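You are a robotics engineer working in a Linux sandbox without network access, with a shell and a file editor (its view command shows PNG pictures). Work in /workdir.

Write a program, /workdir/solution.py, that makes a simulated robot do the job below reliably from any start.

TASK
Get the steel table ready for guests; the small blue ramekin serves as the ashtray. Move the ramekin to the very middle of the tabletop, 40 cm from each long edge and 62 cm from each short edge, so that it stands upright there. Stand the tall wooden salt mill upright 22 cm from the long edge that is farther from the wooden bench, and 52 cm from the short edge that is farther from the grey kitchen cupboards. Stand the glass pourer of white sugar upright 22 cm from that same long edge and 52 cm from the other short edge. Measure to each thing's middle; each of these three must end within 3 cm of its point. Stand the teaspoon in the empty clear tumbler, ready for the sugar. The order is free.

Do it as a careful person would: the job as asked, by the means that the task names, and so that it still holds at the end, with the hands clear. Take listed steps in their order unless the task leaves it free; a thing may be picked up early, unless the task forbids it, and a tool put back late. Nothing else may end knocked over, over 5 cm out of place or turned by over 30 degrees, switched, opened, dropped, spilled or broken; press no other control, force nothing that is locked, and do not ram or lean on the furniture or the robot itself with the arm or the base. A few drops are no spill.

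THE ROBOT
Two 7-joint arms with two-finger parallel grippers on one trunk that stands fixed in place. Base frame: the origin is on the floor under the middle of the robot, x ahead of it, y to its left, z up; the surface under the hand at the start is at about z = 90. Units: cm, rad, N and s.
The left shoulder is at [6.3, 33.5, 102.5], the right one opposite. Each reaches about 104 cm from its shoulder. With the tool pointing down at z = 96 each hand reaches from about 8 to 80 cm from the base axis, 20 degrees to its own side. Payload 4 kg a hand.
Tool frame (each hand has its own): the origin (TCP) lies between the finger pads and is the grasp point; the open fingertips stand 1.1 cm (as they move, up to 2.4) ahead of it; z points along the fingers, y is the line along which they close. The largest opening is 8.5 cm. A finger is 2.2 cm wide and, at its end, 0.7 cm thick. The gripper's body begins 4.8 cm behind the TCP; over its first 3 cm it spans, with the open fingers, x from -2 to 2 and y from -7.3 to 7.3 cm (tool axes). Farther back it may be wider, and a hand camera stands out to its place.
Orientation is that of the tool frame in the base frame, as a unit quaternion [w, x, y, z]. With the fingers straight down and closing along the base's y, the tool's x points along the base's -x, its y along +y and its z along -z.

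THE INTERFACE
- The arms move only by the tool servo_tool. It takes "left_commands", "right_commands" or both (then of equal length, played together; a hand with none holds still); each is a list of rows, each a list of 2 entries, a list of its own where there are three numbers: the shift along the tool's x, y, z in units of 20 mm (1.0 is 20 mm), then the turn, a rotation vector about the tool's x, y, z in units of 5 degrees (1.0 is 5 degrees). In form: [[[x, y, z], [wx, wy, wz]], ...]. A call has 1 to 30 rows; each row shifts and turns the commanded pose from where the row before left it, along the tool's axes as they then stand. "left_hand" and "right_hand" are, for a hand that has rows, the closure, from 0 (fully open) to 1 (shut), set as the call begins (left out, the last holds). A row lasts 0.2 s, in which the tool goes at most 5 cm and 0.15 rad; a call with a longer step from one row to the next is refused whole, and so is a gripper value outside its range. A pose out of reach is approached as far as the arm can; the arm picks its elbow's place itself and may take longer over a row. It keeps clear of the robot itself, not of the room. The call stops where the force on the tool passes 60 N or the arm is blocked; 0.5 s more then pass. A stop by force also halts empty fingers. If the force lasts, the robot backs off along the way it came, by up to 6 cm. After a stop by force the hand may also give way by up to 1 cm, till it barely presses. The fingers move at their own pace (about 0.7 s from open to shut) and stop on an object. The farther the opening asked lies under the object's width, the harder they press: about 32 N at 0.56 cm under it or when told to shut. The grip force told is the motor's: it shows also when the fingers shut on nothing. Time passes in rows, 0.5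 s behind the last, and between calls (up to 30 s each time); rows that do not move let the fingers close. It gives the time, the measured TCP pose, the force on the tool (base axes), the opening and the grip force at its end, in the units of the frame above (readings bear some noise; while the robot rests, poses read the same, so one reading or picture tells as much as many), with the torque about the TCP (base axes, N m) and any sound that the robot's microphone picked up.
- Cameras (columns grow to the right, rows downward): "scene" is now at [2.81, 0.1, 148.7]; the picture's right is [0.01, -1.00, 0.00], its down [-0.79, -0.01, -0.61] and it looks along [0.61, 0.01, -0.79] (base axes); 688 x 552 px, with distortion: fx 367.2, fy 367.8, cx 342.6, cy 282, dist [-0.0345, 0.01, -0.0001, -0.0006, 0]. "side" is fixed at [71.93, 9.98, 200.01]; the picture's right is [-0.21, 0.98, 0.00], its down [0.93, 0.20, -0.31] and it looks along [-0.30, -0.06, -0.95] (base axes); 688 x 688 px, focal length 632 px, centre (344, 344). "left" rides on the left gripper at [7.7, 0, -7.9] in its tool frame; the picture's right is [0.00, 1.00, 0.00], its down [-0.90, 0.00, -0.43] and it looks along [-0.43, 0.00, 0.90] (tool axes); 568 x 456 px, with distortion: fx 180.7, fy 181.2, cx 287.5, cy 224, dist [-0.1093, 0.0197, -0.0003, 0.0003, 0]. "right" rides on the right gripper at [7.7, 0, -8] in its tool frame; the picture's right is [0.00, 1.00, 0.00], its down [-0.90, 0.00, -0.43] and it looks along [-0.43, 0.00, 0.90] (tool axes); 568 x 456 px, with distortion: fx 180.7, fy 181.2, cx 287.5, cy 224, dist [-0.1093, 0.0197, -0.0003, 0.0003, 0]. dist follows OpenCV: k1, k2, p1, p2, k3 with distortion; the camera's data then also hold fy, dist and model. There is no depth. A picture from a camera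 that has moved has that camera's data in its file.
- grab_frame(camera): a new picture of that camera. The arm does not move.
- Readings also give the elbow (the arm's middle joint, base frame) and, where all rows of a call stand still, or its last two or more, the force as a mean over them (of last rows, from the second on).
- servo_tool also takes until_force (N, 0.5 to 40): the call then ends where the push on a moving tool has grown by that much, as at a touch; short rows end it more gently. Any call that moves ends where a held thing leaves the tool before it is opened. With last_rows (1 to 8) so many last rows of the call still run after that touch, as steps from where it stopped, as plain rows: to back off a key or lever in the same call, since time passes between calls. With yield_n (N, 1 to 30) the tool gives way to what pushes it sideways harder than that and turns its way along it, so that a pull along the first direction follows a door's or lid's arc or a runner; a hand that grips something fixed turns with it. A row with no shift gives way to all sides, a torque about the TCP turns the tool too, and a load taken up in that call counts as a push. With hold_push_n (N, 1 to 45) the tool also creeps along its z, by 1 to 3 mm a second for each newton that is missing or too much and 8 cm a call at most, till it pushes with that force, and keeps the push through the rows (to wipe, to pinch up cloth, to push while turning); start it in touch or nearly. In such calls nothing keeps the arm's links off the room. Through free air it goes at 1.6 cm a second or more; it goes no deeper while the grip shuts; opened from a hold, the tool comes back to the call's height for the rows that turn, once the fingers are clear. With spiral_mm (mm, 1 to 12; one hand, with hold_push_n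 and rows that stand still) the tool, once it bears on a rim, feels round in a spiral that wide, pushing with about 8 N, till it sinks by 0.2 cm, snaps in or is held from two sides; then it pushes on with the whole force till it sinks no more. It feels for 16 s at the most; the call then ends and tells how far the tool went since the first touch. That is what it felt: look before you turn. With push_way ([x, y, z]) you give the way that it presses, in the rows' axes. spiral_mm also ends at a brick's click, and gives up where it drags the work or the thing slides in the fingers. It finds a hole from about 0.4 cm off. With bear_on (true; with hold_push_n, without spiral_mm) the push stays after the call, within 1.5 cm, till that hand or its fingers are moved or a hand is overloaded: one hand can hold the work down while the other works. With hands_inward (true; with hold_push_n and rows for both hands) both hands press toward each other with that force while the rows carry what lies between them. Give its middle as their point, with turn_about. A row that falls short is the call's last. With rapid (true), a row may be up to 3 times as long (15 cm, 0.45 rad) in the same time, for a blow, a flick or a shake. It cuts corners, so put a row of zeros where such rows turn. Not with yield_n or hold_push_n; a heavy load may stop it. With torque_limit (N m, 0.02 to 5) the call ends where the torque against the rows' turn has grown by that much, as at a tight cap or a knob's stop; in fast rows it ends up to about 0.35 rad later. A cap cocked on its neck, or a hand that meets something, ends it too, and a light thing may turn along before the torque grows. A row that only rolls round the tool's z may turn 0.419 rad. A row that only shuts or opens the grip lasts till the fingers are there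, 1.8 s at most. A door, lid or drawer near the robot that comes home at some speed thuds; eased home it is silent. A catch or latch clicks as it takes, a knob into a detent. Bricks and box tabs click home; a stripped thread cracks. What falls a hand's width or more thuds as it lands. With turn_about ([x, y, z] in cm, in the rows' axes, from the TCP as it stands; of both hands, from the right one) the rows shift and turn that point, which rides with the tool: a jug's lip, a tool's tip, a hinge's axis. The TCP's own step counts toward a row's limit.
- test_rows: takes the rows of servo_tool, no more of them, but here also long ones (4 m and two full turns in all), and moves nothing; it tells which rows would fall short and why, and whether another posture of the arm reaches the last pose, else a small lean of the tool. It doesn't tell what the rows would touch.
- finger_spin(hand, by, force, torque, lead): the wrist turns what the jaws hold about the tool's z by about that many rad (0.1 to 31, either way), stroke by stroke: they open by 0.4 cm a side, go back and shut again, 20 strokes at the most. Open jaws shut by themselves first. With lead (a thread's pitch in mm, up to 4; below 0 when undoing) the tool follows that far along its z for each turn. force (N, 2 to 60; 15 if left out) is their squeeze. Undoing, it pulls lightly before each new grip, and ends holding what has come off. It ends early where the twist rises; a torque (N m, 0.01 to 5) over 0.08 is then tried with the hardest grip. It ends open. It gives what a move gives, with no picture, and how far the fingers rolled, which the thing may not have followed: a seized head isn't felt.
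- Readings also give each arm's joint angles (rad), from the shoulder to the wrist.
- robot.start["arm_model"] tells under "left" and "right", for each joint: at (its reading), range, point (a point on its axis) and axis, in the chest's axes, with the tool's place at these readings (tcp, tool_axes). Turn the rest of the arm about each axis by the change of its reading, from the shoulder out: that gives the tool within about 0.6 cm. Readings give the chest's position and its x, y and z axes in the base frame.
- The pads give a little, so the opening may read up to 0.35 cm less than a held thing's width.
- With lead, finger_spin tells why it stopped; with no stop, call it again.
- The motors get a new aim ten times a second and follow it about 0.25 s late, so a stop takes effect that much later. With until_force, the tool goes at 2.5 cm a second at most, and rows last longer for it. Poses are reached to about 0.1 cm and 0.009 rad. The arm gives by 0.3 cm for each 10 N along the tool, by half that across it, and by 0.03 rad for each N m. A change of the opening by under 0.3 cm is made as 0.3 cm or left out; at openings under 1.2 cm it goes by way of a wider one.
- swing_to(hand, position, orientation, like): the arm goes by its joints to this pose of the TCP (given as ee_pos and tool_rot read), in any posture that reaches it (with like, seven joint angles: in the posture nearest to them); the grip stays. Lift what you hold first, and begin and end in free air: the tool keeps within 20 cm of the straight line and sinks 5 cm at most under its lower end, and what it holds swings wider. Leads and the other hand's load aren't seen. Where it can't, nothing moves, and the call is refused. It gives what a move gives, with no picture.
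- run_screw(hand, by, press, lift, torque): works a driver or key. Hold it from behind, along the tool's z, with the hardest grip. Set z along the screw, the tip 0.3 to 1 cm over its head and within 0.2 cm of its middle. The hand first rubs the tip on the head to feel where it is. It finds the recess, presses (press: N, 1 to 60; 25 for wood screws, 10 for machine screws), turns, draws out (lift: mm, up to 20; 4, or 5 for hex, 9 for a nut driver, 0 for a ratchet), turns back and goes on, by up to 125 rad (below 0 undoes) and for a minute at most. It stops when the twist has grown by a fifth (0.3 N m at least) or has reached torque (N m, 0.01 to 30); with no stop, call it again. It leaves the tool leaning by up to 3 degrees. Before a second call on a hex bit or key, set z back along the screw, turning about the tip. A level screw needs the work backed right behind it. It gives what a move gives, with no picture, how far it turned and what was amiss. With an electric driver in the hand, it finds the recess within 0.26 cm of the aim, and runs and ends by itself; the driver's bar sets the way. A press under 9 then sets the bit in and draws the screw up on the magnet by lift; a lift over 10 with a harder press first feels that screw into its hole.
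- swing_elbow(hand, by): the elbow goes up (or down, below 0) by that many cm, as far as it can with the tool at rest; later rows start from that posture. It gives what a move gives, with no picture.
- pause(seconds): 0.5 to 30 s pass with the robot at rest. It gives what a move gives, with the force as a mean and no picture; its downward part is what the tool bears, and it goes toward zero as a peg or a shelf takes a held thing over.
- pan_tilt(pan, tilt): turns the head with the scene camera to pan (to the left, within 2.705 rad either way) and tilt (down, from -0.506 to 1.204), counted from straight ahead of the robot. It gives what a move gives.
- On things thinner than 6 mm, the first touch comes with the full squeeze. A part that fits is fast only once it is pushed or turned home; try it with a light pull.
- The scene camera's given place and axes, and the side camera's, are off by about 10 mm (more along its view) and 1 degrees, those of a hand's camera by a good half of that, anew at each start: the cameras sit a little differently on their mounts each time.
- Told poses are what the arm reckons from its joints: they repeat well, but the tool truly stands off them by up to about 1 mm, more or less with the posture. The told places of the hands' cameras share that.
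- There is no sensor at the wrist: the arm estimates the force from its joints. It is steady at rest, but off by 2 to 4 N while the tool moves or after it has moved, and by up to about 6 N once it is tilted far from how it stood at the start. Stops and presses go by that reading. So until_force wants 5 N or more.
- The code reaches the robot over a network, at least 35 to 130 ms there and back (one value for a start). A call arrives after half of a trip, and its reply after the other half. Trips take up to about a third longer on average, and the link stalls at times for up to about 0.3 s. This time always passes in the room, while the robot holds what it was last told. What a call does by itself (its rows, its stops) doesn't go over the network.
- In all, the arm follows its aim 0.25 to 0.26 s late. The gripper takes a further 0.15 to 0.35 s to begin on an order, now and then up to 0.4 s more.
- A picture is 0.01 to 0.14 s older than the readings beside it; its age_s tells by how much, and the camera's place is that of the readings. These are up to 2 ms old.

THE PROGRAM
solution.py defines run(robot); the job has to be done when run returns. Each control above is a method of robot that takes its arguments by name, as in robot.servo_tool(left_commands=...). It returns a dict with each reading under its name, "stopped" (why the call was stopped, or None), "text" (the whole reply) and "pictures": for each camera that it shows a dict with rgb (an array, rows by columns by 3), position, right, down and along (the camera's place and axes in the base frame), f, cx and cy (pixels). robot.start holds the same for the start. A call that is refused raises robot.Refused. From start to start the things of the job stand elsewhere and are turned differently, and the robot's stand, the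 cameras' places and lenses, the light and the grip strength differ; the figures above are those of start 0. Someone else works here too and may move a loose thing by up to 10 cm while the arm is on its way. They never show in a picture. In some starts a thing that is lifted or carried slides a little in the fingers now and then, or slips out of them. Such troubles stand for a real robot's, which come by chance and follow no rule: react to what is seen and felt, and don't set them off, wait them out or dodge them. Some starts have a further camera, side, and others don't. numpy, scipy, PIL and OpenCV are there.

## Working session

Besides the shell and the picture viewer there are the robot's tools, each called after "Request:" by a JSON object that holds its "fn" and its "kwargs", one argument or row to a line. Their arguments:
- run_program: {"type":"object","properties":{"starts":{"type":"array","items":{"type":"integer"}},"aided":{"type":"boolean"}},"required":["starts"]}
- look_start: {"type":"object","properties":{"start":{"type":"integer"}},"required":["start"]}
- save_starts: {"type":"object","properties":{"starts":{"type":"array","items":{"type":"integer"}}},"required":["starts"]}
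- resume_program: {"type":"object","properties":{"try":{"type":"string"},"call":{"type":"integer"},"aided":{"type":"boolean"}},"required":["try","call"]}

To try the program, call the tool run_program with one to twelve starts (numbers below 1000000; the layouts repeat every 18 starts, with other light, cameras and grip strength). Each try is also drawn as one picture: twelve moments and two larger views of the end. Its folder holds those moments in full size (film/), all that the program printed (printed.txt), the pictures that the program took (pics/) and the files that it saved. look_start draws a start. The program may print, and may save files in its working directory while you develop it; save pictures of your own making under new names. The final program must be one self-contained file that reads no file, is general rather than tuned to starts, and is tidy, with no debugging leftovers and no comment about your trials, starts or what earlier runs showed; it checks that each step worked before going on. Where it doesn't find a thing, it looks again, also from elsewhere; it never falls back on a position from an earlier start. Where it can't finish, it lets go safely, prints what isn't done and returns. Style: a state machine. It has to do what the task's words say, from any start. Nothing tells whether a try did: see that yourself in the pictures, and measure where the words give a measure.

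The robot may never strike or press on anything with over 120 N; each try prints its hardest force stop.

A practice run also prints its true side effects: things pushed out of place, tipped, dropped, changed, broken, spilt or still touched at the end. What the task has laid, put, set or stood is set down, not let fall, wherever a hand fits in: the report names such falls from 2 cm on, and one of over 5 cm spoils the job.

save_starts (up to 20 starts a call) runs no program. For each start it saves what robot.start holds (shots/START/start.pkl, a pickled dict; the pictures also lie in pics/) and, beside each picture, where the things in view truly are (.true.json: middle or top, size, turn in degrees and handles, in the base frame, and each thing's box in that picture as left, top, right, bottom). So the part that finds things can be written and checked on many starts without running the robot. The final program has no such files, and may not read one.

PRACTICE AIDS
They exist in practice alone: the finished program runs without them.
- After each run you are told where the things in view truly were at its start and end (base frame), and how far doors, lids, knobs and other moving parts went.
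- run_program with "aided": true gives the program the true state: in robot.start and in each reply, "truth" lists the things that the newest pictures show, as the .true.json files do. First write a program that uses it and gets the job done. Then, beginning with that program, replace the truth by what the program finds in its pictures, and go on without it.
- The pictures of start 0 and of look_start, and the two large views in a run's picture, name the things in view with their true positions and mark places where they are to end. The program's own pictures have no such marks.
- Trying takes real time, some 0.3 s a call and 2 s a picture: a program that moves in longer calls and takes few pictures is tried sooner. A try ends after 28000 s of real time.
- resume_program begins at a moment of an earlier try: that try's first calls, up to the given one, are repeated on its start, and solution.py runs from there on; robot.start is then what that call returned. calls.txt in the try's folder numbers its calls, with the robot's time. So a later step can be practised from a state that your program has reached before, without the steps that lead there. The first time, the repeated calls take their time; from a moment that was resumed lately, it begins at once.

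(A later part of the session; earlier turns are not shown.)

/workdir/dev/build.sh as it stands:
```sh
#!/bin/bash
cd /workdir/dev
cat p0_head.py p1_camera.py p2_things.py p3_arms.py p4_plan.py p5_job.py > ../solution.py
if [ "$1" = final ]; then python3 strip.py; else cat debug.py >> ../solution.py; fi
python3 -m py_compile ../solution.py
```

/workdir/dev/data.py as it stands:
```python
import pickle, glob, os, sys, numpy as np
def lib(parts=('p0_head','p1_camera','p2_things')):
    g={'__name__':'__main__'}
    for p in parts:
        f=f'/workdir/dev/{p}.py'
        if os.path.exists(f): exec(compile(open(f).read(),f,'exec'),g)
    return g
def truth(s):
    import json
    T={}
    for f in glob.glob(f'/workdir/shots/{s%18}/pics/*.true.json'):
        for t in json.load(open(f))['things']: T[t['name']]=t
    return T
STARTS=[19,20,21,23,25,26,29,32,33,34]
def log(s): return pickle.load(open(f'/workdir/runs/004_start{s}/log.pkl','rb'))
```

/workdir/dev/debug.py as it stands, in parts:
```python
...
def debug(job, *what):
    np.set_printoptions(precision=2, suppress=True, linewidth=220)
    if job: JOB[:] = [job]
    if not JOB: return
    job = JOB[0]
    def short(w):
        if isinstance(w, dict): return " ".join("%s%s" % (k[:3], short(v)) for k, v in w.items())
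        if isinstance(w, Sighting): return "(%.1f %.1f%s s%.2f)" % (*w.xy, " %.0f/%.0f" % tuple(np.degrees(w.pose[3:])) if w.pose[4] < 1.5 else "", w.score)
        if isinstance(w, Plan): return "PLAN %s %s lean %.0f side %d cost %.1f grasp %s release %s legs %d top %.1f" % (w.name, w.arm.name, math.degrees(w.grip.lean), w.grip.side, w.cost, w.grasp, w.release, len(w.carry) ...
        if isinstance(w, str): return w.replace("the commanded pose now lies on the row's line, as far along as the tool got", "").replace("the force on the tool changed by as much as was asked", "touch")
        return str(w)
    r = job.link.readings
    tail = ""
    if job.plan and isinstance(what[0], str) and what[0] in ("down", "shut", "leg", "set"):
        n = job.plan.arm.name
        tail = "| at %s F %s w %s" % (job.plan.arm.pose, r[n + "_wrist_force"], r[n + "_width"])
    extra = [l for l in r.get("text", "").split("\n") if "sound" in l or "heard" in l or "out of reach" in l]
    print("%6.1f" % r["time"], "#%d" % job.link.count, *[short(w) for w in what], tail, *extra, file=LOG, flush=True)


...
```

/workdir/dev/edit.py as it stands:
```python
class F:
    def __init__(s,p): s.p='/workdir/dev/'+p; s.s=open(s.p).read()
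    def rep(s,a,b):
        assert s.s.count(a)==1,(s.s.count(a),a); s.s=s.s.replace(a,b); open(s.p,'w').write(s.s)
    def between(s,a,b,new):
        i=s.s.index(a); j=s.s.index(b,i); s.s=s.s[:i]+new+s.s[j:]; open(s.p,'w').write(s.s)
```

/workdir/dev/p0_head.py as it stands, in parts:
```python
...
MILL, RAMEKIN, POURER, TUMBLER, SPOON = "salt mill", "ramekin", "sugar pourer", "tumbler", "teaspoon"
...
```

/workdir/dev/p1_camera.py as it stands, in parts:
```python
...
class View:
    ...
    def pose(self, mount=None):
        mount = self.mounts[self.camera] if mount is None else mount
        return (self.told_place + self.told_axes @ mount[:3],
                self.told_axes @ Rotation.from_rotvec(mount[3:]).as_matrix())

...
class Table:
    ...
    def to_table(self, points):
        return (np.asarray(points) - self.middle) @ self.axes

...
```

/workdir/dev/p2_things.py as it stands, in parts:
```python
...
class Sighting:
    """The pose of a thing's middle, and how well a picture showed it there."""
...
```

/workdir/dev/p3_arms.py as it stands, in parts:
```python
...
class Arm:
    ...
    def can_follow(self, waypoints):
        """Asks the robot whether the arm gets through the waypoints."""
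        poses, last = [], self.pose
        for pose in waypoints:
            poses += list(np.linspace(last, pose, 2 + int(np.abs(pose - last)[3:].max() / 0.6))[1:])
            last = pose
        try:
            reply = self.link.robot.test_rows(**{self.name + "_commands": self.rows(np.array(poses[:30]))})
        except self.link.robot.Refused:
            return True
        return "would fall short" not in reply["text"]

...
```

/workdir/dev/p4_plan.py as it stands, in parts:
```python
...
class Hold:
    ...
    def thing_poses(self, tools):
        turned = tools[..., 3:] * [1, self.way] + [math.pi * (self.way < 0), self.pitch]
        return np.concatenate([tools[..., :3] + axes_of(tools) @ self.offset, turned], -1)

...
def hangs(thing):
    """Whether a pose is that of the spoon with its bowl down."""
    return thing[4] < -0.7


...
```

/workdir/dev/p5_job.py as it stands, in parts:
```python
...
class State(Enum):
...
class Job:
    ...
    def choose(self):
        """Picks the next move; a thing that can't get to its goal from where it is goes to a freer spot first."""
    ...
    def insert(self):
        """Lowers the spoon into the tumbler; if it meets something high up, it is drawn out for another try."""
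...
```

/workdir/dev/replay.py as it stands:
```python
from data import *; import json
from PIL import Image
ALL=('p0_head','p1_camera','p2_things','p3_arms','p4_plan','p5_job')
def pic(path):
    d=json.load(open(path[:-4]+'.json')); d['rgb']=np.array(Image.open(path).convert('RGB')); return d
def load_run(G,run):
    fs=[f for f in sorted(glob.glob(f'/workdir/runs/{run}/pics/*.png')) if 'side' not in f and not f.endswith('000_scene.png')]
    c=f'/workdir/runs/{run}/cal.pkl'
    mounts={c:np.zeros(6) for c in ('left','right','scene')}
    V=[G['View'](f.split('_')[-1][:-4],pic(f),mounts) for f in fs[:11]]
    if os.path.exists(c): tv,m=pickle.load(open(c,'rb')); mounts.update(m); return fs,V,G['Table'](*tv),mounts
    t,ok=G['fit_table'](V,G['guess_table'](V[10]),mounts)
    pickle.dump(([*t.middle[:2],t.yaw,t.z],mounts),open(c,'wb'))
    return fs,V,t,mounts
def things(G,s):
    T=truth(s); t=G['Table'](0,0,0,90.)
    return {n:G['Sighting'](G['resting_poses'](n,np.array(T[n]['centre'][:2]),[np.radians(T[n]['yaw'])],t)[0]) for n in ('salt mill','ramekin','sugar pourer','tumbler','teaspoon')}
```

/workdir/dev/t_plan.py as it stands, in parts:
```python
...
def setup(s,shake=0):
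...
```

```bash
cd /workdir && cat /tmp/p1.txt; grep -n -A14 "PLAN teas" runs/010_start65/log.txt | head -5; awk '/PLAN teas/{f=1} f{print} /State.SURVEY/{if(f&&c++>0)f=0}' runs/010_start65/log.txt | grep -v "State.CARRY\|seen\|like" | head -50; ls runs/010_start65/film
```

```text
36 tea r10/1 up19 c11 | ram r20/1 up3 c11 | sal r20/1 up3 c0 | sug l20/1 up3 c1  5
37 tea r10/1 up19 c10 | ram l12/1 up3 c14 | sal r20/1 up3 c0 | sug l36/1 up3 c7  5
38 tea r10/1 up19 c18 | ram r28/1 up3 c13 | sal r20/1 up3 c1 | sug l28/1 up3 c3  5
39 tea r0/1 up20 c16 | ram r28/1 up4 c21 | sal r20/1 up4 c1 | sug r20/1 up4 c1  9
40 tea r10/1 up19 c9 | ram l20/1 up3 c18 | sal l20/1 up3 c2 | sug l20/1 up3 c1  5
41 ram l28/1 up3 c24 | tea r10/1 up19 c11 | sal r28/1 up3 c1 | sug*SPARE l20/1 up3 c10 STUCK ['sugar pourer'] 17
42 tea r10/1 up19 c9 | ram r20/1 up3 c16 | sal r20/1 up3 c0 | sug l20/1 up3 c5  5
43 tea r10/1 up19 c12 | ram r20/1 up3 c8 | sal r20/1 up3 c0 | sug r20/1 up3 c2  5
44 tea r10/1 up19 c12 | ram l12/1 up3 c14 | sal l20/1 up3 c8 | sug l20/1 up3 c1  5
45 tea r10/1 up19 c10 | ram r12/1 up3 c16 | sal l20/1 up3 c0 | sug l20/1 up3 c1  7
46 tea r10/1 up19 c15 | ram r20/1 up3 c15 | sal l20/1 up3 c1 | sug l20/1 up3 c3  5
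47 tea r10/1 up19 c15 | ram r12/1 up3 c13 | sal l20/1 up3 c1 | sug l20/1 up3 c3  5
48 tea r10/-1 up19 c19 | ram r28/1 up3 c21 | sal r20/1 up3 c0 | sug l20/1 up3 c4  21
49 tea r10/1 up19 c12 | ram r20/1 up3 c15 | sal l20/1 up3 c0 | sug r28/1 up3 c1  16
50 ram r20/1 up3 c20 | tea r0/-1 up19 c15 | sal r20/1 up3 c0 | sug l20/1 up3 c9  17
51 tea r10/1 up19 c10 | ram r28/1 up3 c13 | sal r20/1 up3 c4 | sug l28/1 up3 c3  26
52 ram r20/1 up3 c13 | sal r20/1 up3 c8 | tea r0/1 up19 c11 | sug l20/1 up3 c1  107
53 tea r10/1 up19 c14 | ram r28/1 up3 c17 | sal r20/1 up3 c3 | sug l20/1 up3 c18  54
54 tea r10/1 up19 c9 | ram r20/1 up3 c14 | sal r20/1 up3 c0 | sug l20/1 up3 c1  8
55 tea r10/1 up19 c11 | ram l12/1 up4 c13 | sal r20/1 up4 c0 | sug l36/1 up4 c7  6
56 tea r10/1 up19 c9 | ram r28/1 up3 c13 | sal r20/1 up3 c0 | sug l28/1 up3 c3  5
57 ram r20/1 up3 c15 | sal r20/1 up3 c6 | tea r0/-1 up19 c14 | sug r20/1 up3 c1  9
58 tea r10/1 up19 c10 | ram l20/1 up3 c12 | sal l20/1 up3 c1 | sug l20/1 up3 c1  5
59 tea r10/1 up19 c12 | sug l28/1 up3 c20 | ram l28/1 up3 c17 | sal l28/1 up3 c1  27
6:  18.1 #16 PLAN teaspoon right lean 10 side 1 cost 14.9 grasp [27.44 -5.65 92.53  1.66  0.17] release [ 35.2  -45.22  99.9    1.05  -0.92] legs 5 top 19.0 
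7-  18.1 #16 State.APPROACH 
8-  43.1 #17 State.APPROACH 
9-  47.3 #20 seen sal(36.8 -17.5 s0.28) ram(38.2 11.3 s0.67) sug(32.6 27.0 s0.81) tum(35.4 -44.8 s0.81) tea(27.3 -3.6 95/0 s0.56) 
10-  47.3 #20 State.APPROACH 
  18.1 #16 PLAN teaspoon right lean 10 side 1 cost 14.9 grasp [27.44 -5.65 92.53  1.66  0.17] release [ 35.2  -45.22  99.9    1.05  -0.92] legs 5 top 19.0 
  18.1 #16 State.APPROACH 
  43.1 #17 State.APPROACH 
  47.3 #20 State.APPROACH 
  49.5 #21 State.AIM 
  49.5 #23 State.CLOSE_IN 
  53.0 #26 State.GRIP 
  59.3 #28 down [27.37 -5.51 92.53  1.62  0.17] | at [27.41 -5.56 92.46  1.62  0.17] F [-0.4, 0.1, 1.5] w 4.03
  60.9 #29 shut | at [27.39 -5.53 92.63  1.62  0.17] F [-2.8, -1.9, 3.5] w 0.77
  62.3 #31 leg None | at [27.36 -5.51 94.45  1.62  0.17] F [-1.5, -1.3, 1.1] w 0.77
  64.8 #34 leg None | at [ 27.55  -5.54 105.2    1.66   0.17] F [-1.6, -1.0, -0.2] w 0.77
  67.8 #37 leg None | at [ 28.74 -19.29 105.18   1.46   0.18] F [-1.4, 0.3, -0.5] w 0.7
  70.6 #40 leg None | at [ 30.33 -32.7  105.27   1.27   0.17] F [-0.7, 1.3, -0.4] w 0.67
  73.3 #43 leg None | at [ 31.96 -40.19 108.36   1.16  -0.37] F [-2.6, 0.6, -0.1] w 0.67
  76.0 #46 leg None | at [ 33.83 -47.69 111.66   1.04  -0.91] F [-0.8, -0.7, 0.4] w 0.67
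  76.0 #48 State.INSERT 
  82.2 #49 set [ 35.2  -45.22  99.9    1.05  -0.92] None | at [ 35.15 -45.35 100.07   1.05  -0.92] F [-2.7, -1.1, 3.9] w 0.67
  82.2 #49 State.LET_GO 
  87.5 #52 State.CHECK_SPOON 
  87.5 #53 home (35.6 -44.6 54/-107 s0.47) 
  87.5 #53 State.SURVEY 
  99.6 #58 State.CHOOSE 
  99.6 #58 PLAN ramekin right lean 20 side -1 cost 14.7 grasp [41.77  9.22 94.43  1.05  0.35] release [68.79 -6.69 94.43  1.05  0.35] legs 5 top 3.5 
  99.6 #58 State.APPROACH 
 104.8 #59 State.APPROACH 
 108.1 #62 State.APPROACH 
 110.4 #63 State.AIM 
 110.4 #65 State.CLOSE_IN 
 114.0 #68 State.GRIP 
 117.4 #69 down [41.52  9.12 94.43  1.05  0.35] | at [41.53  9.1  94.44  1.04  0.35] F [-1.2, 0.9, 2.7] w 3.58
 118.8 #70 shut | at [41.51  9.14 94.53  1.04  0.35] F [-0.2, 2.0, 5.1] w 0.7
 120.2 #72 leg None | at [41.53  9.14 96.44  1.05  0.35] F [-1.8, -0.6, 0.3] w 0.7
 121.6 #75 leg None | at [41.76  9.15 97.73  1.04  0.35] F [-1.7, 0.6, -2.3] w 0.7
 123.9 #78 leg None | at [46.48  2.31 97.79  1.04  0.35] F [-1.4, 0.6, -0.4] w 0.7
 126.1 #81 leg None | at [51.28 -4.68 97.89  1.05  0.35] F [-2.2, -0.6, -0.5] w 0.7
 128.4 #84 leg None | at [59.96 -5.66 97.79  1.04  0.35] F [-1.2, 0.3, 0.0] w 0.7
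 130.8 #87 leg None | at [68.77 -6.59 98.01  1.05  0.35] F [-2.2, -0.4, 0.8] w 0.7
 130.8 #89 State.SET_DOWN 
 135.8 #90 set [68.79 -6.69 94.43  1.05  0.35] stopped in row 21 (right hand): touch;  | at [68.72 -6.8  94.57  1.05  0.35] F [-2.5, 0.5, 1.3] w 0.7
 135.8 #90 State.LET_GO 
 141.1 #93 State.SURVEY 
00_0s.png
01_50s.png
02_100s.png
03_124s.png
04_158s.png
05_198s.png
06_236s.png
07_263s.png
08_281s.png
09_291s.png
10_327s.png
11_344s.png
```

View /workdir/runs/010_start65/film.png

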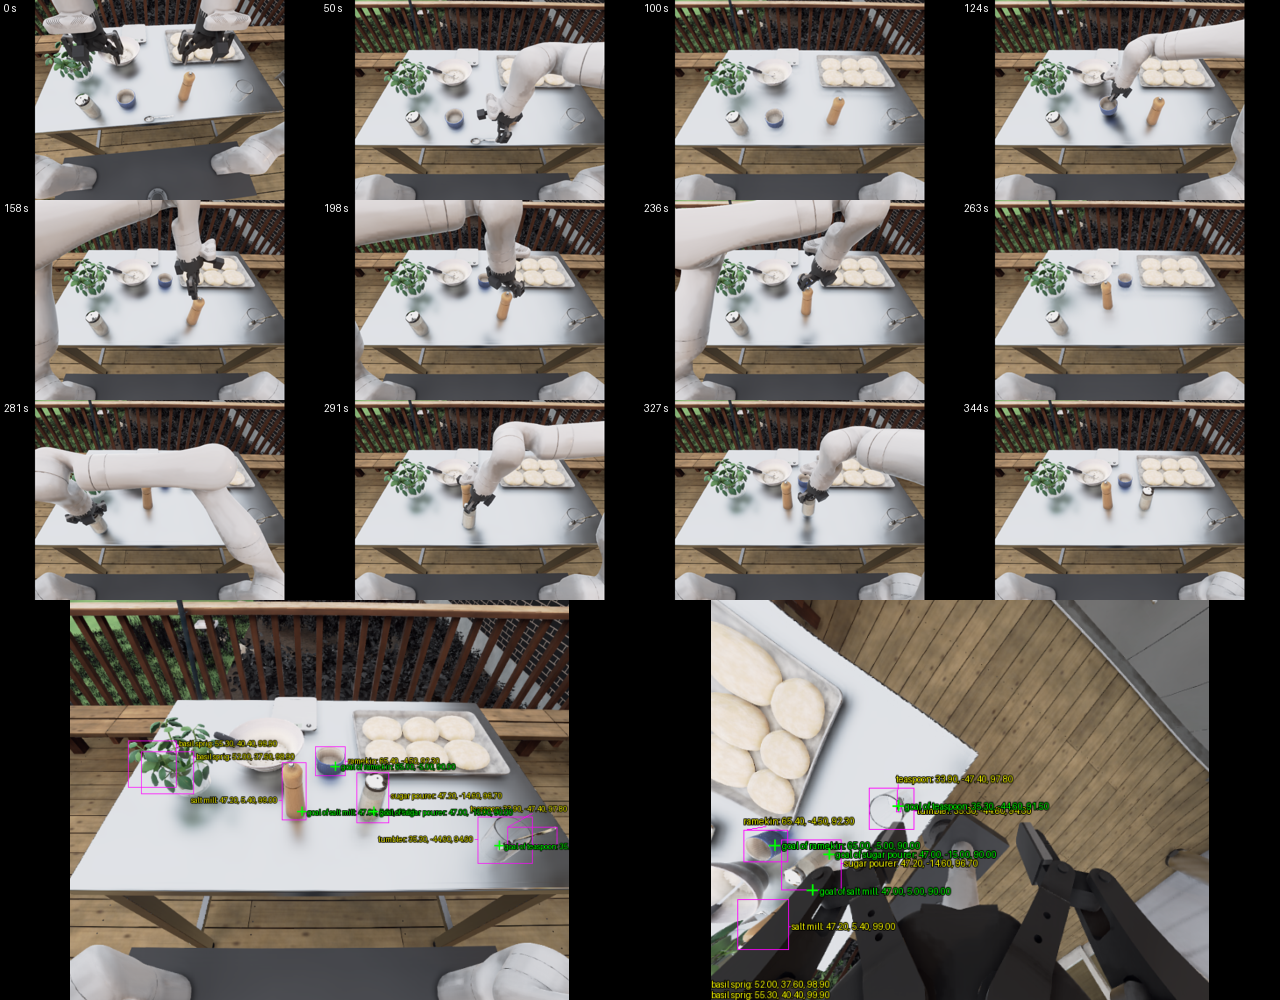

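```bash
cd /workdir/dev && cat at.py; python3 at.py 010_start65:30,38,47,53,58f 010_start66:53f
```

```text
# at.py RUN:count,count,... ... : hand pictures at debug counts (#n), cropped -> /tmp/a.png
import sys,glob,re
from PIL import Image
rows=[]
for a in sys.argv[1:]:
    run,cs=a.split(':'); calls=[l.split() for l in open(f'/workdir/runs/{run}/calls.txt')]
    real=[int(c[0]) for c in calls if 'test_rows' not in c]
    fs=sorted(glob.glob(f'/workdir/runs/{run}/pics/*.png')); fs=[f for f in fs if not f.split('/')[-1].startswith('000')]
    grabs=[i+1 for i,c in enumerate([c for c in calls if 'test_rows' not in c]) if 'grab_frame' in c]
    row=[]
    for c in cs.split(','):
        full=c.endswith('f'); c=int(c.rstrip('f')); k=min(range(len(grabs)),key=lambda i:abs(grabs[i]-c)); im=Image.open(fs[k]).convert('RGB')
        row.append(im.resize((250,200)) if full or 'scene' in fs[k] else im.crop((207,100,367,300)))
    rows.append(row)
W=Image.new('RGB',(max(sum(i.width for i in r) for r in rows),200*len(rows)))
for k,r in enumerate(rows):
    x=0
    for i in r: W.paste(i,(x,200*k)); x+=i.width
W.save('/tmp/a.png')
```

View /tmp/a.png

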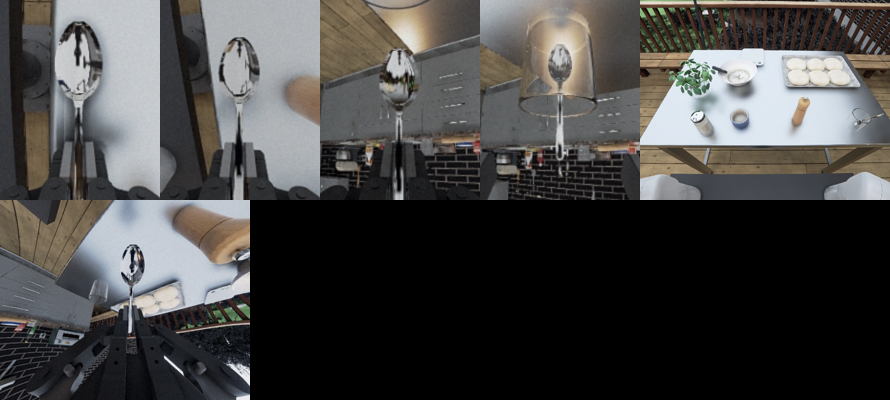

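```bash
cd /workdir; for s in $(seq 60 71); do echo "== $s"; grep -E "PLAN|REROUTE|RISE|LOOK_AGAIN|home|like 0\.[0-6]|like -|sound|heard" runs/010_start$s/log.txt | sed -E 's/grasp \[[^]]*\] release//; s/ +/ /g' | cut -c1-130; done
```

```text
== 60
 18.1 #16 PLAN teaspoon right lean 10 side 1 cost 9.2 [ 56.69 -40.89 99.94 -1.83 -0.92] legs 6 top 19.0 
 64.5 #36 State.RISE 
 77.2 #42 PLAN teaspoon right lean 0 side 1 cost 13.2 [ 56.82 -41.04 99.89 -2.09 -1.09] legs 6 top 19.1 
 102.9 #58 like 0.26 
 105.7 #61 like 0.47 
 108.7 #64 like 0.66 
 111.6 #67 like 0.63 
 114.2 #70 like 0.38 
 116.7 #73 like 0.38 
 119.2 #76 like 0.24 
 131.0 #81 home (57.9 -39.6 222/-50 s0.61) 
 140.6 #85 PLAN ramekin right lean 20 side 1 cost 15.8 [67.35 2.99 94.47 0.79 0.35] legs 5 top 3.5 
 161.5 #101 like 0.67 
 190.9 #123 PLAN salt mill right lean 20 side 1 cost 0.7 [ 52.3 10.09 104.17 1.31 0.35] legs 5 top 3.5 
 208.8 #135 like 0.1 
 208.8 #135 State.REROUTE 
 208.8 #135 PLAN salt mill right lean 20 side 1 cost 0.5 [ 35.97 -31.5 104.17 1.31 0.35] legs 1 top 1.5 
 225.6 #145 PLAN salt mill right lean 20 side 1 cost 0.2 [ 52.3 10.09 104.17 1.31 0.35] legs 5 top 3.5 
 270.8 #178 PLAN sugar pourer left lean 20 side 1 cost 5.0 [ 52.26 -9.91 100.57 0. 0.35] legs 6 top 3.5 
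== 61
 18.3 #16 PLAN teaspoon right lean 10 side 1 cost 11.4 [ 30.03 -33.72 100.14 1.83 -1.04] legs 4 top 19.4 
 64.7 #38 like 0.66 
 68.2 #41 like 0.51 
 71.8 #44 like 0.32 
 83.1 #49 home (30.4 -36.3 288/-135 s0.48) 
 95.0 #53 PLAN ramekin right lean 20 side 1 cost 14.9 [61.17 -5.59 94.43 1.83 0.35] legs 4 top 3.5 
 147.0 #90 PLAN salt mill right lean 20 side 1 cost 0.2 [ 47.17 5.47 104.13 1.31 0.35] legs 4 top 3.5 
 188.1 #120 PLAN sugar pourer right lean 28 side 1 cost 1.0 [ 47.18 -14.53 100.53 0.52 0.49] legs 5 top 3.5 
 198.1 #127 PLAN sugar pourer right lean 28 side 1 cost 2.8 [ 47.18 -14.53 100.53 1.31 0.49] legs 6 top 3.5 
 202.9 #131 PLAN ramekin right lean 28 side -1 cost 14.5 [ 48.15 -26.84 94.43 1.83 0.49] legs 4 top 3.5 
 257.0 #166 PLAN ramekin right lean 20 side -1 cost 17.2 [68.77 -6.59 94.43 1.05 0.35] legs 5 top 3.5 
 308.9 #205 PLAN sugar pourer left lean 28 side 1 cost 16.0 [ 47.18 -14.53 100.53 0.26 0.49] legs 6 top 3.5 
== 62
 18.1 #16 PLAN teaspoon right lean 10 side 1 cost 11.0 [ 34.25 -31.11 100.16 -1.83 -1.04] legs 5 top 19.4 
 68.6 #38 like 0.58 
 71.3 #41 like 0.55 
 74.1 #44 like 0.58 
 76.8 #47 like 0.41 
 88.2 #52 home (34.6 -29.4 258/-54 s0.57) 
 96.7 #56 PLAN ramekin left lean 12 side -1 cost 12.5 [61.58 3.07 94.45 -1.05 0.21] legs 4 top 3.5 
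 115.6 #71 like 0.67 
 141.6 #90 PLAN salt mill left lean 20 side 1 cost 10.5 [ 47.17 15.12 104.15 -1.31 0.35] legs 4 top 3.5 
 187.0 #124 PLAN sugar pourer left lean 28 side 1 cost 1.3 [ 47.19 -4.88 100.55 -0.79 0.49] legs 6 top 3.5 
== 63
 19.3 #16 PLAN teaspoon right lean 10 side 1 cost 10.1 [ 40.46 -44.75 99.85 1.31 -0.92] legs 5 top 19.0 
 73.3 #36 PLAN teaspoon left lean 0 side -1 cost 13.2 [ 40.57 -44.65 99.8 -1.57 1.09] legs 5 top 19.1 
 106.8 #56 like 0.61 
 109.9 #59 like 0.59 
 113.0 #62 like 0.56 
 116.0 #65 like 0.68 
 118.9 #68 like 0.53 
 130.6 #73 home (40.6 -43.9 84/-73 s0.42) 
 142.3 #77 PLAN ramekin right lean 20 side 1 cost 14.2 [66.77 -2.73 94.38 1.05 0.35] legs 5 top 3.5 
 199.0 #117 PLAN salt mill right lean 20 side 1 cost 0.2 [ 52.39 5.25 104.08 1.57 0.35] legs 3 top 3.5 
 225.2 #139 State.REROUTE 
 225.2 #139 PLAN salt mill right lean 20 side 1 cost 0.0 [ 52.63 3.56 104.08 1.57 0.35] legs 1 top -0.0 
 246.4 #149 PLAN salt mill left lean 20 side 1 cost 0.7 [ 52.39 5.25 104.08 0.52 0.35] legs 2 top 3.5 
 282.6 #174 PLAN sugar pourer left lean 20 side 1 cost 1.3 [ 52.33 -14.75 100.48 -0.26 0.35] legs 6 top 3.5 
== 64
 18.5 #16 PLAN teaspoon right lean 10 side 1 cost 9.7 [ 52.75 -46.09 100.36 1.83 -1.04] legs 6 top 19.4 
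 68.7 #34 like 0.67 
 71.0 #37 like 0.69 
 75.3 #43 like 0.51 
 78.1 #46 like 0.5 
 80.9 #49 like 0.42 
 83.6 #52 like 0.46 
 94.9 #57 home (53.3 -48.6 282/-135 s0.41) 
 107.6 #61 PLAN ramekin right lean 28 side 1 cost 14.2 [68.38 3.89 94.65 0.52 0.49] legs 4 top 3.5 
 154.3 #96 PLAN salt mill left lean 20 side 1 cost 0.7 [ 52.4 10.19 104.35 -0.79 0.35] legs 3 top 3.5 
 193.9 #126 PLAN sugar pourer left lean 20 side 1 cost 2.7 [ 52.52 -9.81 100.75 0. 0.35] legs 6 top 3.5 
== 65
 18.1 #16 PLAN teaspoon right lean 10 side 1 cost 14.9 [ 35.2 -45.22 99.9 1.05 -0.92] legs 5 top 19.0 
 62.3 #33 like 0.32 
 64.8 #36 like 0.52 
 67.8 #39 like 0.33 
 70.6 #42 like 0.22 
 73.3 #45 like 0.38 
 76.0 #48 like 0.21 
 87.5 #53 home (35.6 -44.6 54/-107 s0.47) 
 99.6 #58 PLAN ramekin right lean 20 side -1 cost 14.7 [68.79 -6.69 94.43 1.05 0.35] legs 5 top 3.5 
 148.2 #96 PLAN salt mill left lean 20 side 1 cost 0.2 [ 47.17 5.33 104.13 -1.83 0.35] legs 3 top 3.5 
 172.2 #117 State.RISE 
 187.6 #124 PLAN salt mill left lean 20 side 1 cost 0.2 [ 47.17 5.33 104.13 -0.79 0.35] legs 3 top 3.5 
 211.0 #146 like 0.11 
 211.0 #146 State.REROUTE 
 211.0 #146 PLAN salt mill left lean 20 side 1 cost 0.0 [ 44.1 -3.6 104.13 -0.79 0.35] legs 1 top 0.1 
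 228.2 #158 PLAN salt mill left lean 20 side 1 cost 0.2 [ 47.17 5.33 104.13 0.52 0.35] legs 2 top 3.5 
 262.7 #185 PLAN sugar pourer right lean 20 side 1 cost 0.9 [ 47.23 -14.67 100.53 0.52 0.35] legs 5 top 3.5 
 287.8 #209 like 0.1 
 287.8 #209 State.REROUTE 
 287.8 #209 PLAN sugar pourer right lean 20 side 1 cost 0.5 [ 37.09 2.39 100.53 1.05 0.35] legs 1 top -0.1 
 290.7 #212 like 0.53 
 305.2 #220 PLAN sugar pourer right lean 20 side 1 cost 0.2 [ 47.23 -14.67 100.53 0.52 0.35] legs 3 top 3.5 
== 66
 30.9 #22 PLAN teaspoon right lean 0 side 1 cost 14.8 [ 47.05 -42.37 99.8 2.09 -1.09] legs 8 top 21.7 
 86.1 #42 like 0.67 
 91.8 #48 like 0.64 
 94.2 #51 like 0.55 
 97.1 #54 like 0.48 
 100.0 #57 like 0.42 
 102.9 #60 like 0.34 
 116.1 #68 home (48.1 -44.2 300/-135 s0.49) 
 129.2 #72 PLAN ramekin right lean 20 side 1 cost 16.6 [66.13 1.17 94.38 1.31 0.35] legs 6 top 3.5 
 150.0 #88 like 0.67 
 185.0 #115 PLAN salt mill right lean 20 side 1 cost 0.2 [ 52.12 10.05 104.08 1.31 0.35] legs 3 top 3.5 
 223.1 #142 PLAN sugar pourer left lean 20 side 1 cost 3.6 [ 52.16 -9.95 100.48 -0.52 0.35] legs 5 top 3.5 
== 67
 18.1 #16 PLAN teaspoon right lean 10 side 1 cost 10.4 [ 47.52 -48.24 99.94 1.31 -0.92] legs 6 top 19.0 
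 66.0 #33 PLAN teaspoon right lean 0 side 1 cost 18.3 [ 47.73 -48.24 99.89 1.31 -1.09] legs 5 top 19.1 
 93.5 #52 like 0.57 
 96.2 #55 like 0.68 
 98.8 #58 like 0.5 
 101.5 #61 like 0.52 
 104.1 #64 like 0.42 
 114.8 #69 home (46.8 -50.4 78/-50 s0.49) 
 128.0 #74 PLAN ramekin right lean 28 side 1 cost 12.5 [67.25 8.13 94.46 0.79 0.49] legs 5 top 3.5 
 176.4 #112 PLAN salt mill left lean 20 side 1 cost 0.2 [ 52.16 15.15 104.16 -0.79 0.35] legs 4 top 3.5 
 219.2 #145 PLAN sugar pourer right lean 28 side 1 cost 1.4 [ 52.22 -4.85 100.56 0.79 0.49] legs 5 top 3.5 
 243.3 #167 like 0.56 
 243.3 #167 State.REROUTE 
 243.3 #167 PLAN sugar pourer right lean 28 side 1 cost 0.0 [ 37.69 23.36 100.56 0.79 0.49] legs 1 top 0.2 
 262.2 #178 PLAN sugar pourer right lean 20 side 1 cost 0.7 [ 52.22 -4.85 100.56 0.52 0.35] legs 4 top 3.5 
== 68
 18.5 #16 PLAN teaspoon right lean 0 side -1 cost 11.3 [ 53.25 -48.72 99.91 0.79 1.09] legs 7 top 19.1 
 81.3 #36 like 0.66 
 108.3 #59 home (55.5 -46.2 252/-54 s0.24) 
 116.5 #62 PLAN ramekin right lean 20 side 1 cost 16.3 [67.42 2.94 94.49 0.79 0.35] legs 5 top 3.5 
 145.1 #79 PLAN ramekin left lean 12 side -1 cost 18.9 [66.76 -2.07 94.49 -1.05 0.21] legs 4 top 3.5 
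 195.7 #114 PLAN salt mill left lean 20 side 1 cost 0.2 [ 52.34 9.98 104.19 -0.79 0.35] legs 3 top 3.5 
 232.9 #141 PLAN sugar pourer left lean 20 side 1 cost 9.1 [ 52.37 -10.02 100.59 -1.31 0.35] legs 5 top 3.5 
== 69
 18.4 #16 PLAN teaspoon right lean 10 side 1 cost 9.2 [ 56.13 -38.47 99.87 1.57 -0.92] legs 5 top 19.0 
 75.3 #36 like 0.64 
 84.2 #45 like 0.5 
 87.2 #48 like 0.43 
 98.7 #53 home (56.0 -37.7 294/-107 s0.43) 
 110.2 #57 PLAN sugar pourer left lean 28 side 1 cost 0.8 [ 57.11 -15.17 100.49 -0.79 0.49] legs 4 top 3.5 
 157.9 #91 PLAN ramekin right lean 28 side 1 cost 17.6 [71.5 -3.06 94.39 1.05 0.49] legs 6 top 3.5 
 212.4 #132 PLAN salt mill right lean 20 side 1 cost 4.5 [ 57.08 4.83 104.09 0.26 0.35] legs 5 top 3.5 
== 70
 18.0 #16 PLAN ramekin right lean 28 side 1 cost 12.7 [66.15 1.13 94.36 1.31 0.49] legs 4 top 3.5 
 73.7 #33 PLAN ramekin left lean 20 side -1 cost 17.3 [67.23 -2.88 94.36 -0.79 0.35] legs 4 top 3.5 
 132.2 #67 PLAN salt mill right lean 20 side 1 cost 6.8 [ 52.16 10.05 104.06 0.79 0.35] legs 6 top 3.5 
 154.7 #85 like 0.47 
 154.7 #85 State.REROUTE 
 154.7 #85 PLAN salt mill right lean 20 side 1 cost 0.0 [ 38.98 -23.51 104.06 0.79 0.35] legs 1 top 0.1 
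 170.2 #94 PLAN teaspoon right lean 10 side -1 cost 12.5 [ 46.52 -31.76 99.83 0.79 0.92] legs 5 top 19.0 
 218.5 #132 home (46.4 -31.9 234/-73 s0.38) 
 227.6 #136 PLAN salt mill right lean 20 side 1 cost 3.1 [ 52.16 10.05 104.06 -0. 0.35] legs 4 top 3.5 
 266.5 #166 PLAN sugar pourer left lean 20 side 1 cost 1.5 [ 52.16 -9.95 100.46 0. 0.35] legs 6 top 3.5 
 286.2 #187 like 0.13 
 286.2 #187 State.REROUTE 
 286.2 #187 PLAN sugar pourer left lean 20 side 1 cost 0.0 [ 40.82 24.91 100.46 0. 0.35] legs 1 top 0.0 
 298.9 #197 PLAN sugar pourer left lean 20 side 1 cost 1.3 [ 52.16 -9.95 100.46 0. 0.35] legs 5 top 3.5 
== 71
 19.8 #16 PLAN teaspoon right lean 0 side 1 cost 11.1 [ 60.22 -48.73 99.85 -2.09 -1.09] legs 7 top 19.1 
 95.0 #45 like 0.51 
 98.1 #48 State.RISE 
 111.7 #55 PLAN ramekin right lean 28 side 1 cost 12.9 [71.52 2.25 94.43 1.05 0.49] legs 5 top 3.5 
 152.1 #77 like 0.64 
 182.8 #95 PLAN salt mill right lean 20 side 1 cost 2.9 [ 57.09 10.13 104.13 0.79 0.35] legs 3 top 3.5 
 227.9 #122 PLAN teaspoon right lean 10 side 1 cost 9.2 [ 59.95 -49.08 100.14 -2.09 -1.04] legs 4 top 19.4 
 254.8 #141 like 0.58 
 257.9 #144 like 0.39 
 261.0 #147 like 0.4 
 264.0 #150 like 0.31 
 276.0 #155 home (61.3 -47.3 246/-50 s0.67) 
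 285.9 #159 PLAN sugar pourer left lean 20 side 1 cost 19.4 [ 57.14 -9.87 100.53 -0.52 0.35] legs 6 top 3.5 
 308.0 #177 like 0.31 
 308.0 #177 State.REROUTE 
 308.0 #177 PLAN sugar pourer left lean 20 side 1 cost 6.2 [ 56.66 22.15 100.53 -1.31 0.35] legs 1 top 0.2 
 326.9 #187 PLAN sugar pourer left lean 20 side 1 cost 5.1 [ 57.14 -9.87 100.53 -0.52 0.35] legs 5 top 3.5 
```

```bash
cd /workdir/dev && cat > /tmp/st.py <<'E'
import sys; sys.path.insert(0,'/workdir/dev'); import os; os.chdir('/workdir/dev')
from t_plan import *
job=setup(41,1); top=job.top
print({n:top.table.to_table(s.pose[:3]) for n,s in top.things.items()})
while job.choose()==State.APPROACH:
    job.surveyed=True; p=job.plan; end=p.hold.thing_poses(p.release)
    if hangs(end): del top.things[SPOON]; top.spoon_home=True
    else: top.things[p.name]=Sighting(end)
    print(p.name,p.arm.name,top.table.to_table(end[:3]),p.cost)
print(top.table.middle)
E
python3 /tmp/st.py
```

```text
{'salt mill': array([-32.6, -30.7,   9. ]), 'ramekin': array([-30.4,  37.8,   2.3]), 'sugar pourer': array([-15.8,  20.5,   6.8]), 'tumbler': array([-13. , -10.9,   4.6]), 'teaspoon': array([-30.5, -16.6,   0.7])}
ramekin left [-0.  -0.   2.3] 23.897096937640036
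teaspoon right [-13.   -9.9   7.6] 10.914699259811583
salt mill right [-18.  10.   9.] 0.9017402083093838
sugar pourer left [-34.   -3.    6.7] 9.585460118084677
[75.1  5.  90. ]
```

```bash
cd /workdir && awk '$1>186 && $1<260' runs/010_start61/log.txt | grep -v "State.CARRY" | cut -c1-200; echo; awk '$1>220 && $1<250' runs/010_start63/log.txt | cut -c1-200; echo; awk '$1>90 && $1<120' runs/010_start68/log.txt | cut -c1-200; cd dev; python3 - <<'E'
from data import *
for s in range(18):
    T=truth(s); c=np.array(T['steel table']['top'][:2]); print(s,np.round(np.array(T['tumbler']['centre'][:2])-c,1),end='; ')
E
```

```text
 188.1 #120 seen sal(47.3 5.6 s0.84) ram(65.1 -3.9 s0.77) sug(35.4 30.3 s0.77) tum(29.8 -33.5 s0.79) 
 188.1 #120 State.CHOOSE 
 188.1 #120 PLAN sugar pourer right lean 28 side 1 cost 1.0 grasp [ 35.42  30.28 100.53   0.52   0.49] release [ 47.18 -14.53 100.53   0.52   0.49] legs 5 top 3.5 
 188.1 #120 State.APPROACH 
 192.5 #121 State.APPROACH 
 196.4 #124 seen sal(47.1 5.5 s0.84) ram(65.3 -4.3 s0.88) sug(35.4 29.9 s0.90) tumNone 
 196.4 #124 State.APPROACH 
 198.1 #125 State.AIM 
 198.1 #126 seen sug(40.9 32.5 s0.76) 
 198.1 #127 seen sal(47.2 5.5 s0.86) ram(65.2 -4.2 s0.82) tumNone 
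 198.1 #127 State.CHOOSE 
 198.1 #127 PLAN sugar pourer right lean 28 side 1 cost 2.8 grasp [ 40.95  32.51 100.53   1.05   0.49] release [ 47.18 -14.53 100.53   1.31   0.49] legs 6 top 3.5 
 198.1 #127 State.APPROACH 
 200.5 #128 State.APPROACH 
 202.9 #131 seen sal(47.3 5.6 s0.85) ram(65.1 -3.9 s0.79) sug(43.6 33.8 s0.77) tum(29.8 -33.7 s0.79) 
 202.9 #131 State.CHOOSE 
 202.9 #131 PLAN ramekin right lean 28 side -1 cost 14.5 grasp [69.15 -4.99 94.43  1.31  0.49] release [ 48.15 -26.84  94.43   1.83   0.49] legs 4 top 3.5 
 202.9 #131 State.APPROACH 
 216.1 #134 seen sal(47.1 5.5 s0.87) ram(64.9 -4.0 s0.94) sug(43.7 34.2 s0.70) tum(29.8 -33.5 s0.79) 
 216.1 #134 State.APPROACH 
 217.8 #135 State.AIM 
 217.8 #136 seen ram(65.0 -4.0 s0.95) 
 217.8 #137 seen sal(47.1 5.5 s0.86) sug(43.7 34.2 s0.70) tum(29.8 -33.5 s0.79) 
 217.8 #137 State.CLOSE_IN 
 221.3 #140 seen ram(64.9 -4.0 s0.95) 
 221.3 #140 State.GRIP 
 224.6 #141 down [69.   -5.09 94.43  1.31  0.49] | at [69.04 -5.1  94.53  1.31  0.49] F [0.9, 0.7, 1.1] w 3.6
 226.0 #142 shut | at [69.03 -5.1  94.62  1.31  0.49] F [1.2, 0.5, 2.8] w 0.79
 226.0 #143 like None 
 227.4 #144 leg None | at [69.06 -5.07 96.53  1.31  0.49] F [1.2, 1.1, -2.9] w 0.76
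 227.4 #146 like 0.82 
 227.4 #146 seen sal(47.3 5.6 s0.84) sug(43.7 34.2 s0.69) tum(29.8 -33.5 s0.79) 
 228.9 #147 leg None | at [69.16 -5.05 97.77  1.31  0.49] F [0.4, 1.1, -2.0] w 0.76
 228.9 #149 like 0.99 
 228.9 #149 seen sal(47.3 5.6 s0.84) sug(43.7 34.2 s0.69) tum(29.8 -33.5 s0.78) 
 231.6 #150 leg None | at [58.13 -4.48 97.77  1.46  0.49] F [2.4, -0.3, -1.9] w 0.76
 231.6 #152 like 0.94 
 231.6 #152 seen sal(47.3 5.6 s0.85) sug(43.7 34.2 s0.69) tum(29.8 -33.5 s0.79) 
 234.5 #153 leg None | at [ 53.27 -15.64  97.97   1.66   0.49] F [1.5, 0.4, -2.1] w 0.76
 234.5 #155 like 0.93 
 234.5 #155 seen sal(47.3 5.6 s0.84) sug(43.7 34.2 s0.67) tum(29.8 -33.5 s0.79) 
 237.2 #156 leg None | at [ 48.08 -26.81  97.86   1.83   0.49] F [3.7, -1.4, -2.2] w 0.76
 237.2 #158 like 0.92 
 237.2 #158 seen sal(47.3 5.6 s0.85) sug(43.6 34.1 s0.68) tum(29.8 -33.5 s0.79) 
 237.2 #158 State.SET_DOWN 
 241.3 #159 set [ 48.15 -26.84  94.43   1.83   0.49] stopped in row 16 (right hand): touch;  | at [ 48.18 -26.95  94.76   1.83   0.49] F [2.3, -1.0, 0.2] w 0.79
 241.3 #159 State.LET_GO 
 246.4 #162 State.SURVEY 
 257.0 #166 seen sal(47.3 5.6 s0.85) ram(44.2 -27.6 s0.75) sug(43.8 34.2 s0.70) tum(29.8 -33.5 s0.79) 
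 257.0 #166 State.CHOOSE 
 257.0 #166 PLAN ramekin right lean 20 side -1 cost 17.2 grasp [ 47.77 -29.66  94.43   1.05   0.35] release [68.77 -6.59 94.43  1.05  0.35] legs 5 top 3.5 
 257.0 #166 State.APPROACH 

 222.6 #134 leg None | at [ 53.06  -4.75 107.41   1.57   0.35] F [0.0, 0.5, -2.9] w 4.75
 222.6 #136 like 0.96 
 222.6 #136 seen ram(70.5 -4.2 s0.73) sug(42.1 32.3 s0.75) tum(40.8 -44.4 s0.65) 
 222.6 #136 State.CARRY 
 225.2 #137 leg fell short | at [ 52.63   3.53 107.62   1.56   0.36] F [1.6, 0.2, -1.9] w 4.75 right hand out of reach, approached as far as the arm can: row 7 (row 7: joint 1 at its end (1 is at the 
 225.2 #139 like 0.96 
 225.2 #139 seen ram(70.7 -4.5 s0.79) sug(42.1 32.3 s0.75) tum(41.0 -44.1 s0.43) 
 225.2 #139 State.REROUTE 
 225.2 #139 PLAN salt mill right lean 20 side 1 cost 0.0 grasp [ 52.63   3.53 107.62   1.56   0.36] release [ 52.63   3.56 104.08   1.57   0.35] legs 1 top -0.0 
 225.2 #139 State.CARRY 
 228.6 #140 leg None | at [ 52.84   3.4  107.73   1.56   0.36] F [1.1, 0.5, -1.8] w 4.75
 228.6 #142 like 0.99 
 228.6 #142 seen ram(70.7 -4.5 s0.79) sug(42.0 32.3 s0.74) tumNone 
 228.6 #142 State.SET_DOWN 
 233.5 #143 set [ 52.63   3.56 104.08   1.57   0.35] stopped in row 19 (right hand): touch;  | at [ 52.58   3.45 104.11   1.56   0.35] F [1.0, -1.2, 0.6] w 4.75
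 233.5 #143 State.LET_GO 
 238.2 #146 State.SURVEY 
 246.4 #149 seen sal(52.8 3.3 s0.84) ram(70.7 -4.4 s0.75) sug(42.1 32.3 s0.74) tum(40.6 -44.4 s0.62) 
 246.4 #149 State.CHOOSE 
 246.4 #149 PLAN salt mill left lean 20 side 1 cost 0.7 grasp [ 52.78   3.35 104.08   0.52   0.35] release [ 52.39   5.25 104.08   0.52   0.35] legs 2 top 3.5 
 246.4 #149 State.APPROACH 

  91.8 #46 leg None | at [ 46.61 -29.63 107.23   0.75   0.37] F [0.1, -2.1, -0.3] w 0.73
  91.8 #48 like 0.76 
  91.8 #48 seen sal(51.9 -9.3 s0.86) ram(36.6 25.8 s0.70) sug(53.5 22.0 s0.70) tum(52.9 -48.9 s0.61) 
  91.8 #48 State.CARRY 
  94.4 #49 leg None | at [ 51.08 -38.12 109.38   0.77   0.73] F [-0.7, -1.9, 0.7] w 0.73
  94.4 #51 like 0.7 
  94.4 #51 seen sal(51.8 -9.3 s0.80) ram(36.3 25.9 s0.77) sug(53.5 22.0 s0.70) tum(52.9 -49.0 s0.58) 
  94.4 #51 State.CARRY 
  97.0 #52 leg None | at [ 55.28 -46.63 111.64   0.79   1.09] F [-0.6, -1.4, 1.9] w 0.73
  97.0 #54 like 0.79 
  97.0 #54 seen sal(51.9 -9.5 s0.79) ram(36.2 25.6 s0.72) sug(53.5 22.0 s0.71) tum(52.9 -49.0 s0.64) 
  97.0 #54 State.INSERT 
 103.4 #55 set [ 53.25 -48.72  99.91   0.79   1.09] None | at [ 53.12 -48.76  99.93   0.79   1.09] F [0.2, -0.6, 2.4] w 0.73
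 103.4 #55 State.LET_GO 
 108.3 #58 State.CHECK_SPOON 
 108.3 #59 home (55.5 -46.2 252/-54 s0.24) 
 108.3 #59 State.SURVEY 
 116.5 #62 seen sal(52.2 -9.3 s0.70) ram(36.6 25.8 s0.69) sug(53.5 22.0 s0.71) tum(52.9 -49.0 s0.58) 
 116.5 #62 State.CHOOSE 
 116.5 #62 PLAN ramekin right lean 20 side 1 cost 16.3 grasp [33.65 28.69 94.49  0.79  0.35] release [67.42  2.94 94.49  0.79  0.35] legs 5 top 3.5 
 116.5 #62 State.APPROACH 
0 [-36.1 -33.3]; 1 [-17.1 -35.3]; 2 [-23.5 -52.7]; 3 [-31.1 -51.1]; 4 [-14.3 -45.4]; 5 [-13.3 -20.5]; 6 [-13.3 -41.6]; 7 [-35.2 -28.6]; 8 [-31.  -36.2]; 9 [-29.3 -39.4]; 10 [-17.9 -45.9]; 11 [-29.6 -39.4]; 12 [-23.1 -41.9]; 13 [-22.4 -53. ]; 14 [-17.5 -48.8]; 15 [-19.1 -32.7]; 16 [-24.2 -32.4]; 17 [-14.6 -49.3]; 
```

```bash
cd /workdir && for s in $(seq 60 71); do echo -n "$s: $(grep -c test_rows runs/010_start$s/calls.txt)/$(grep -c PLAN runs/010_start$s/log.txt)  "; done; echo; grep -n test_rows runs/010_start61/calls.txt | cut -c1-200 | head -30; grep -h "out of reach" runs/0{07,09,10}_start*/log.txt | cut -c1-420; python3 - <<'E'
import pickle
s=pickle.load(open('/workdir/shots/0/start.pkl','rb'))
for a in ('left','right'):
    m=s['arm_model'][a]; print(a); 
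    for k in m: print(' ',k,m[k])
E
```

```text
60: 7/7  61: 19/8  62: 4/4  63: 15/7  64: 4/4  65: 9/9  66: 4/4  67: 7/7  68: 5/5  69: 4/4  70: 9/9  71: 7/7  
17:17 39.5 s test_rows
55:55 96.4 s test_rows
93:93 147.9 s test_rows
124:124 188.7 s test_rows
132:132 198.9 s test_rows
133:133 199.0 s test_rows
138:138 206.0 s test_rows
139:139 206.0 s test_rows
140:140 206.1 s test_rows
141:141 206.1 s test_rows
142:142 206.2 s test_rows
143:143 208.8 s test_rows
144:144 208.9 s test_rows
145:145 208.9 s test_rows
146:146 209.0 s test_rows
147:147 209.1 s test_rows
148:148 212.0 s test_rows
184:184 259.7 s test_rows
224:224 309.9 s test_rows
 364.7 #190 leg fell short | at [ 57.87   1.38 107.75   0.78   0.35] F [-4.9, -0.5, 0.7] w 4.73 right hand out of reach, approached as far as the arm can: row 4 (row 4: joint 1 at its end (1 is at the shoulder); short by 1.9 cm and 0.0 rad)
 225.2 #137 leg fell short | at [ 52.63   3.53 107.62   1.56   0.36] F [1.6, 0.2, -1.9] w 4.75 right hand out of reach, approached as far as the arm can: row 7 (row 7: joint 1 at its end (1 is at the shoulder); short by 1.0 cm and 0.0 rad)
left
  at [0.56147, 0.13823, -0.07191, 1.27043, 0.0103, 1.73294, 2.51118]
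  range [[-3.05433, 3.05433], [-2.19911, 2.19911], [-3.05433, 3.05433], [0.03491, 2.53073], [-3.05433, 3.05433], [-2.04204, 2.04204], [-3.05433, 3.05433]]
  point [[6.0, 33.0, -12.84], [6.29, 33.45, 0.0], [9.08, 32.45, 20.84], [11.15, 30.4, 41.68], [27.38, 17.75, 45.06], [35.81, 11.57, 46.78], [35.81, 11.55, 30.03]]
  axis [[0.0, 0.0, -1.0], [0.5324, 0.8465, 0.0], [0.1166, -0.0733, 0.9905], [0.5912, 0.8064, -0.0099], [0.7968, -0.5822, 0.1619], [0.5899, 0.8075, 0.0002], [0.0005, -0.0001, -1.0]]
  slides [False, False, False, False, False, False, False]
  tcp [35.82, 11.55, 15.83]
  tool_axes [[-1.0, 0.0006, -0.0005], [0.0006, 1.0, -0.0001], [0.0005, -0.0001, -1.0]]
right
  at [0.60947, 0.11467, 0.00646, 1.29713, -0.00017, 1.72927, 2.53858]
  range [[-3.05433, 3.05433], [-2.19911, 2.19911], [-3.05433, 3.05433], [0.03491, 2.53073], [-3.05433, 3.05433], [-2.04204, 2.04204], [-3.05433, 3.05433]]
  point [[6.0, -33.0, -12.84], [6.31, -33.44, 0.0], [8.65, -32.59, 20.9], [10.26, -30.68, 41.8], [26.84, -18.49, 45.1], [35.45, -12.54, 46.78], [35.45, -12.53, 30.03]]
  axis [[0.0, 0.0, 1.0], [-0.5724, 0.82, 0.0], [-0.0938, -0.0654, -0.9934], [-0.5671, 0.8236, -0.0007], [-0.8132, -0.5601, -0.1584], [-0.5672, 0.8236, -0.0005], [-0.0008, 0.0001, 1.0]]
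  slides [False, False, False, False, False, False, False]
  tcp [35.46, -12.53, 15.83]
  tool_axes [[-1.0, -0.0001, -0.0008], [-0.0001, 1.0, -0.0001], [0.0008, -0.0001, -1.0]]
```

```bash
cd /workdir/dev && python3 - <<'E'
from edit import F
f=F('debug.py')
f.rep('''    extra = [''','''    if isinstance(what[0], State) and what[0].name in ("CHOOSE", "AIM", "LET_GO", "REROUTE"):
        tail = "| J %s %s" % (np.array(r["left_joint angles"]), np.array(r["right_joint angles"]))
    extra = [''')
f=F('p3_arms.py')
f.rep('''        return "would fall short" not in reply["text"]''','''        debug(None, "test", self.name, reply["text"][:330].replace("\\n", " "))
        return "would fall short" not in reply["text"]''')
E
./build.sh
```

```text
(no output)
```

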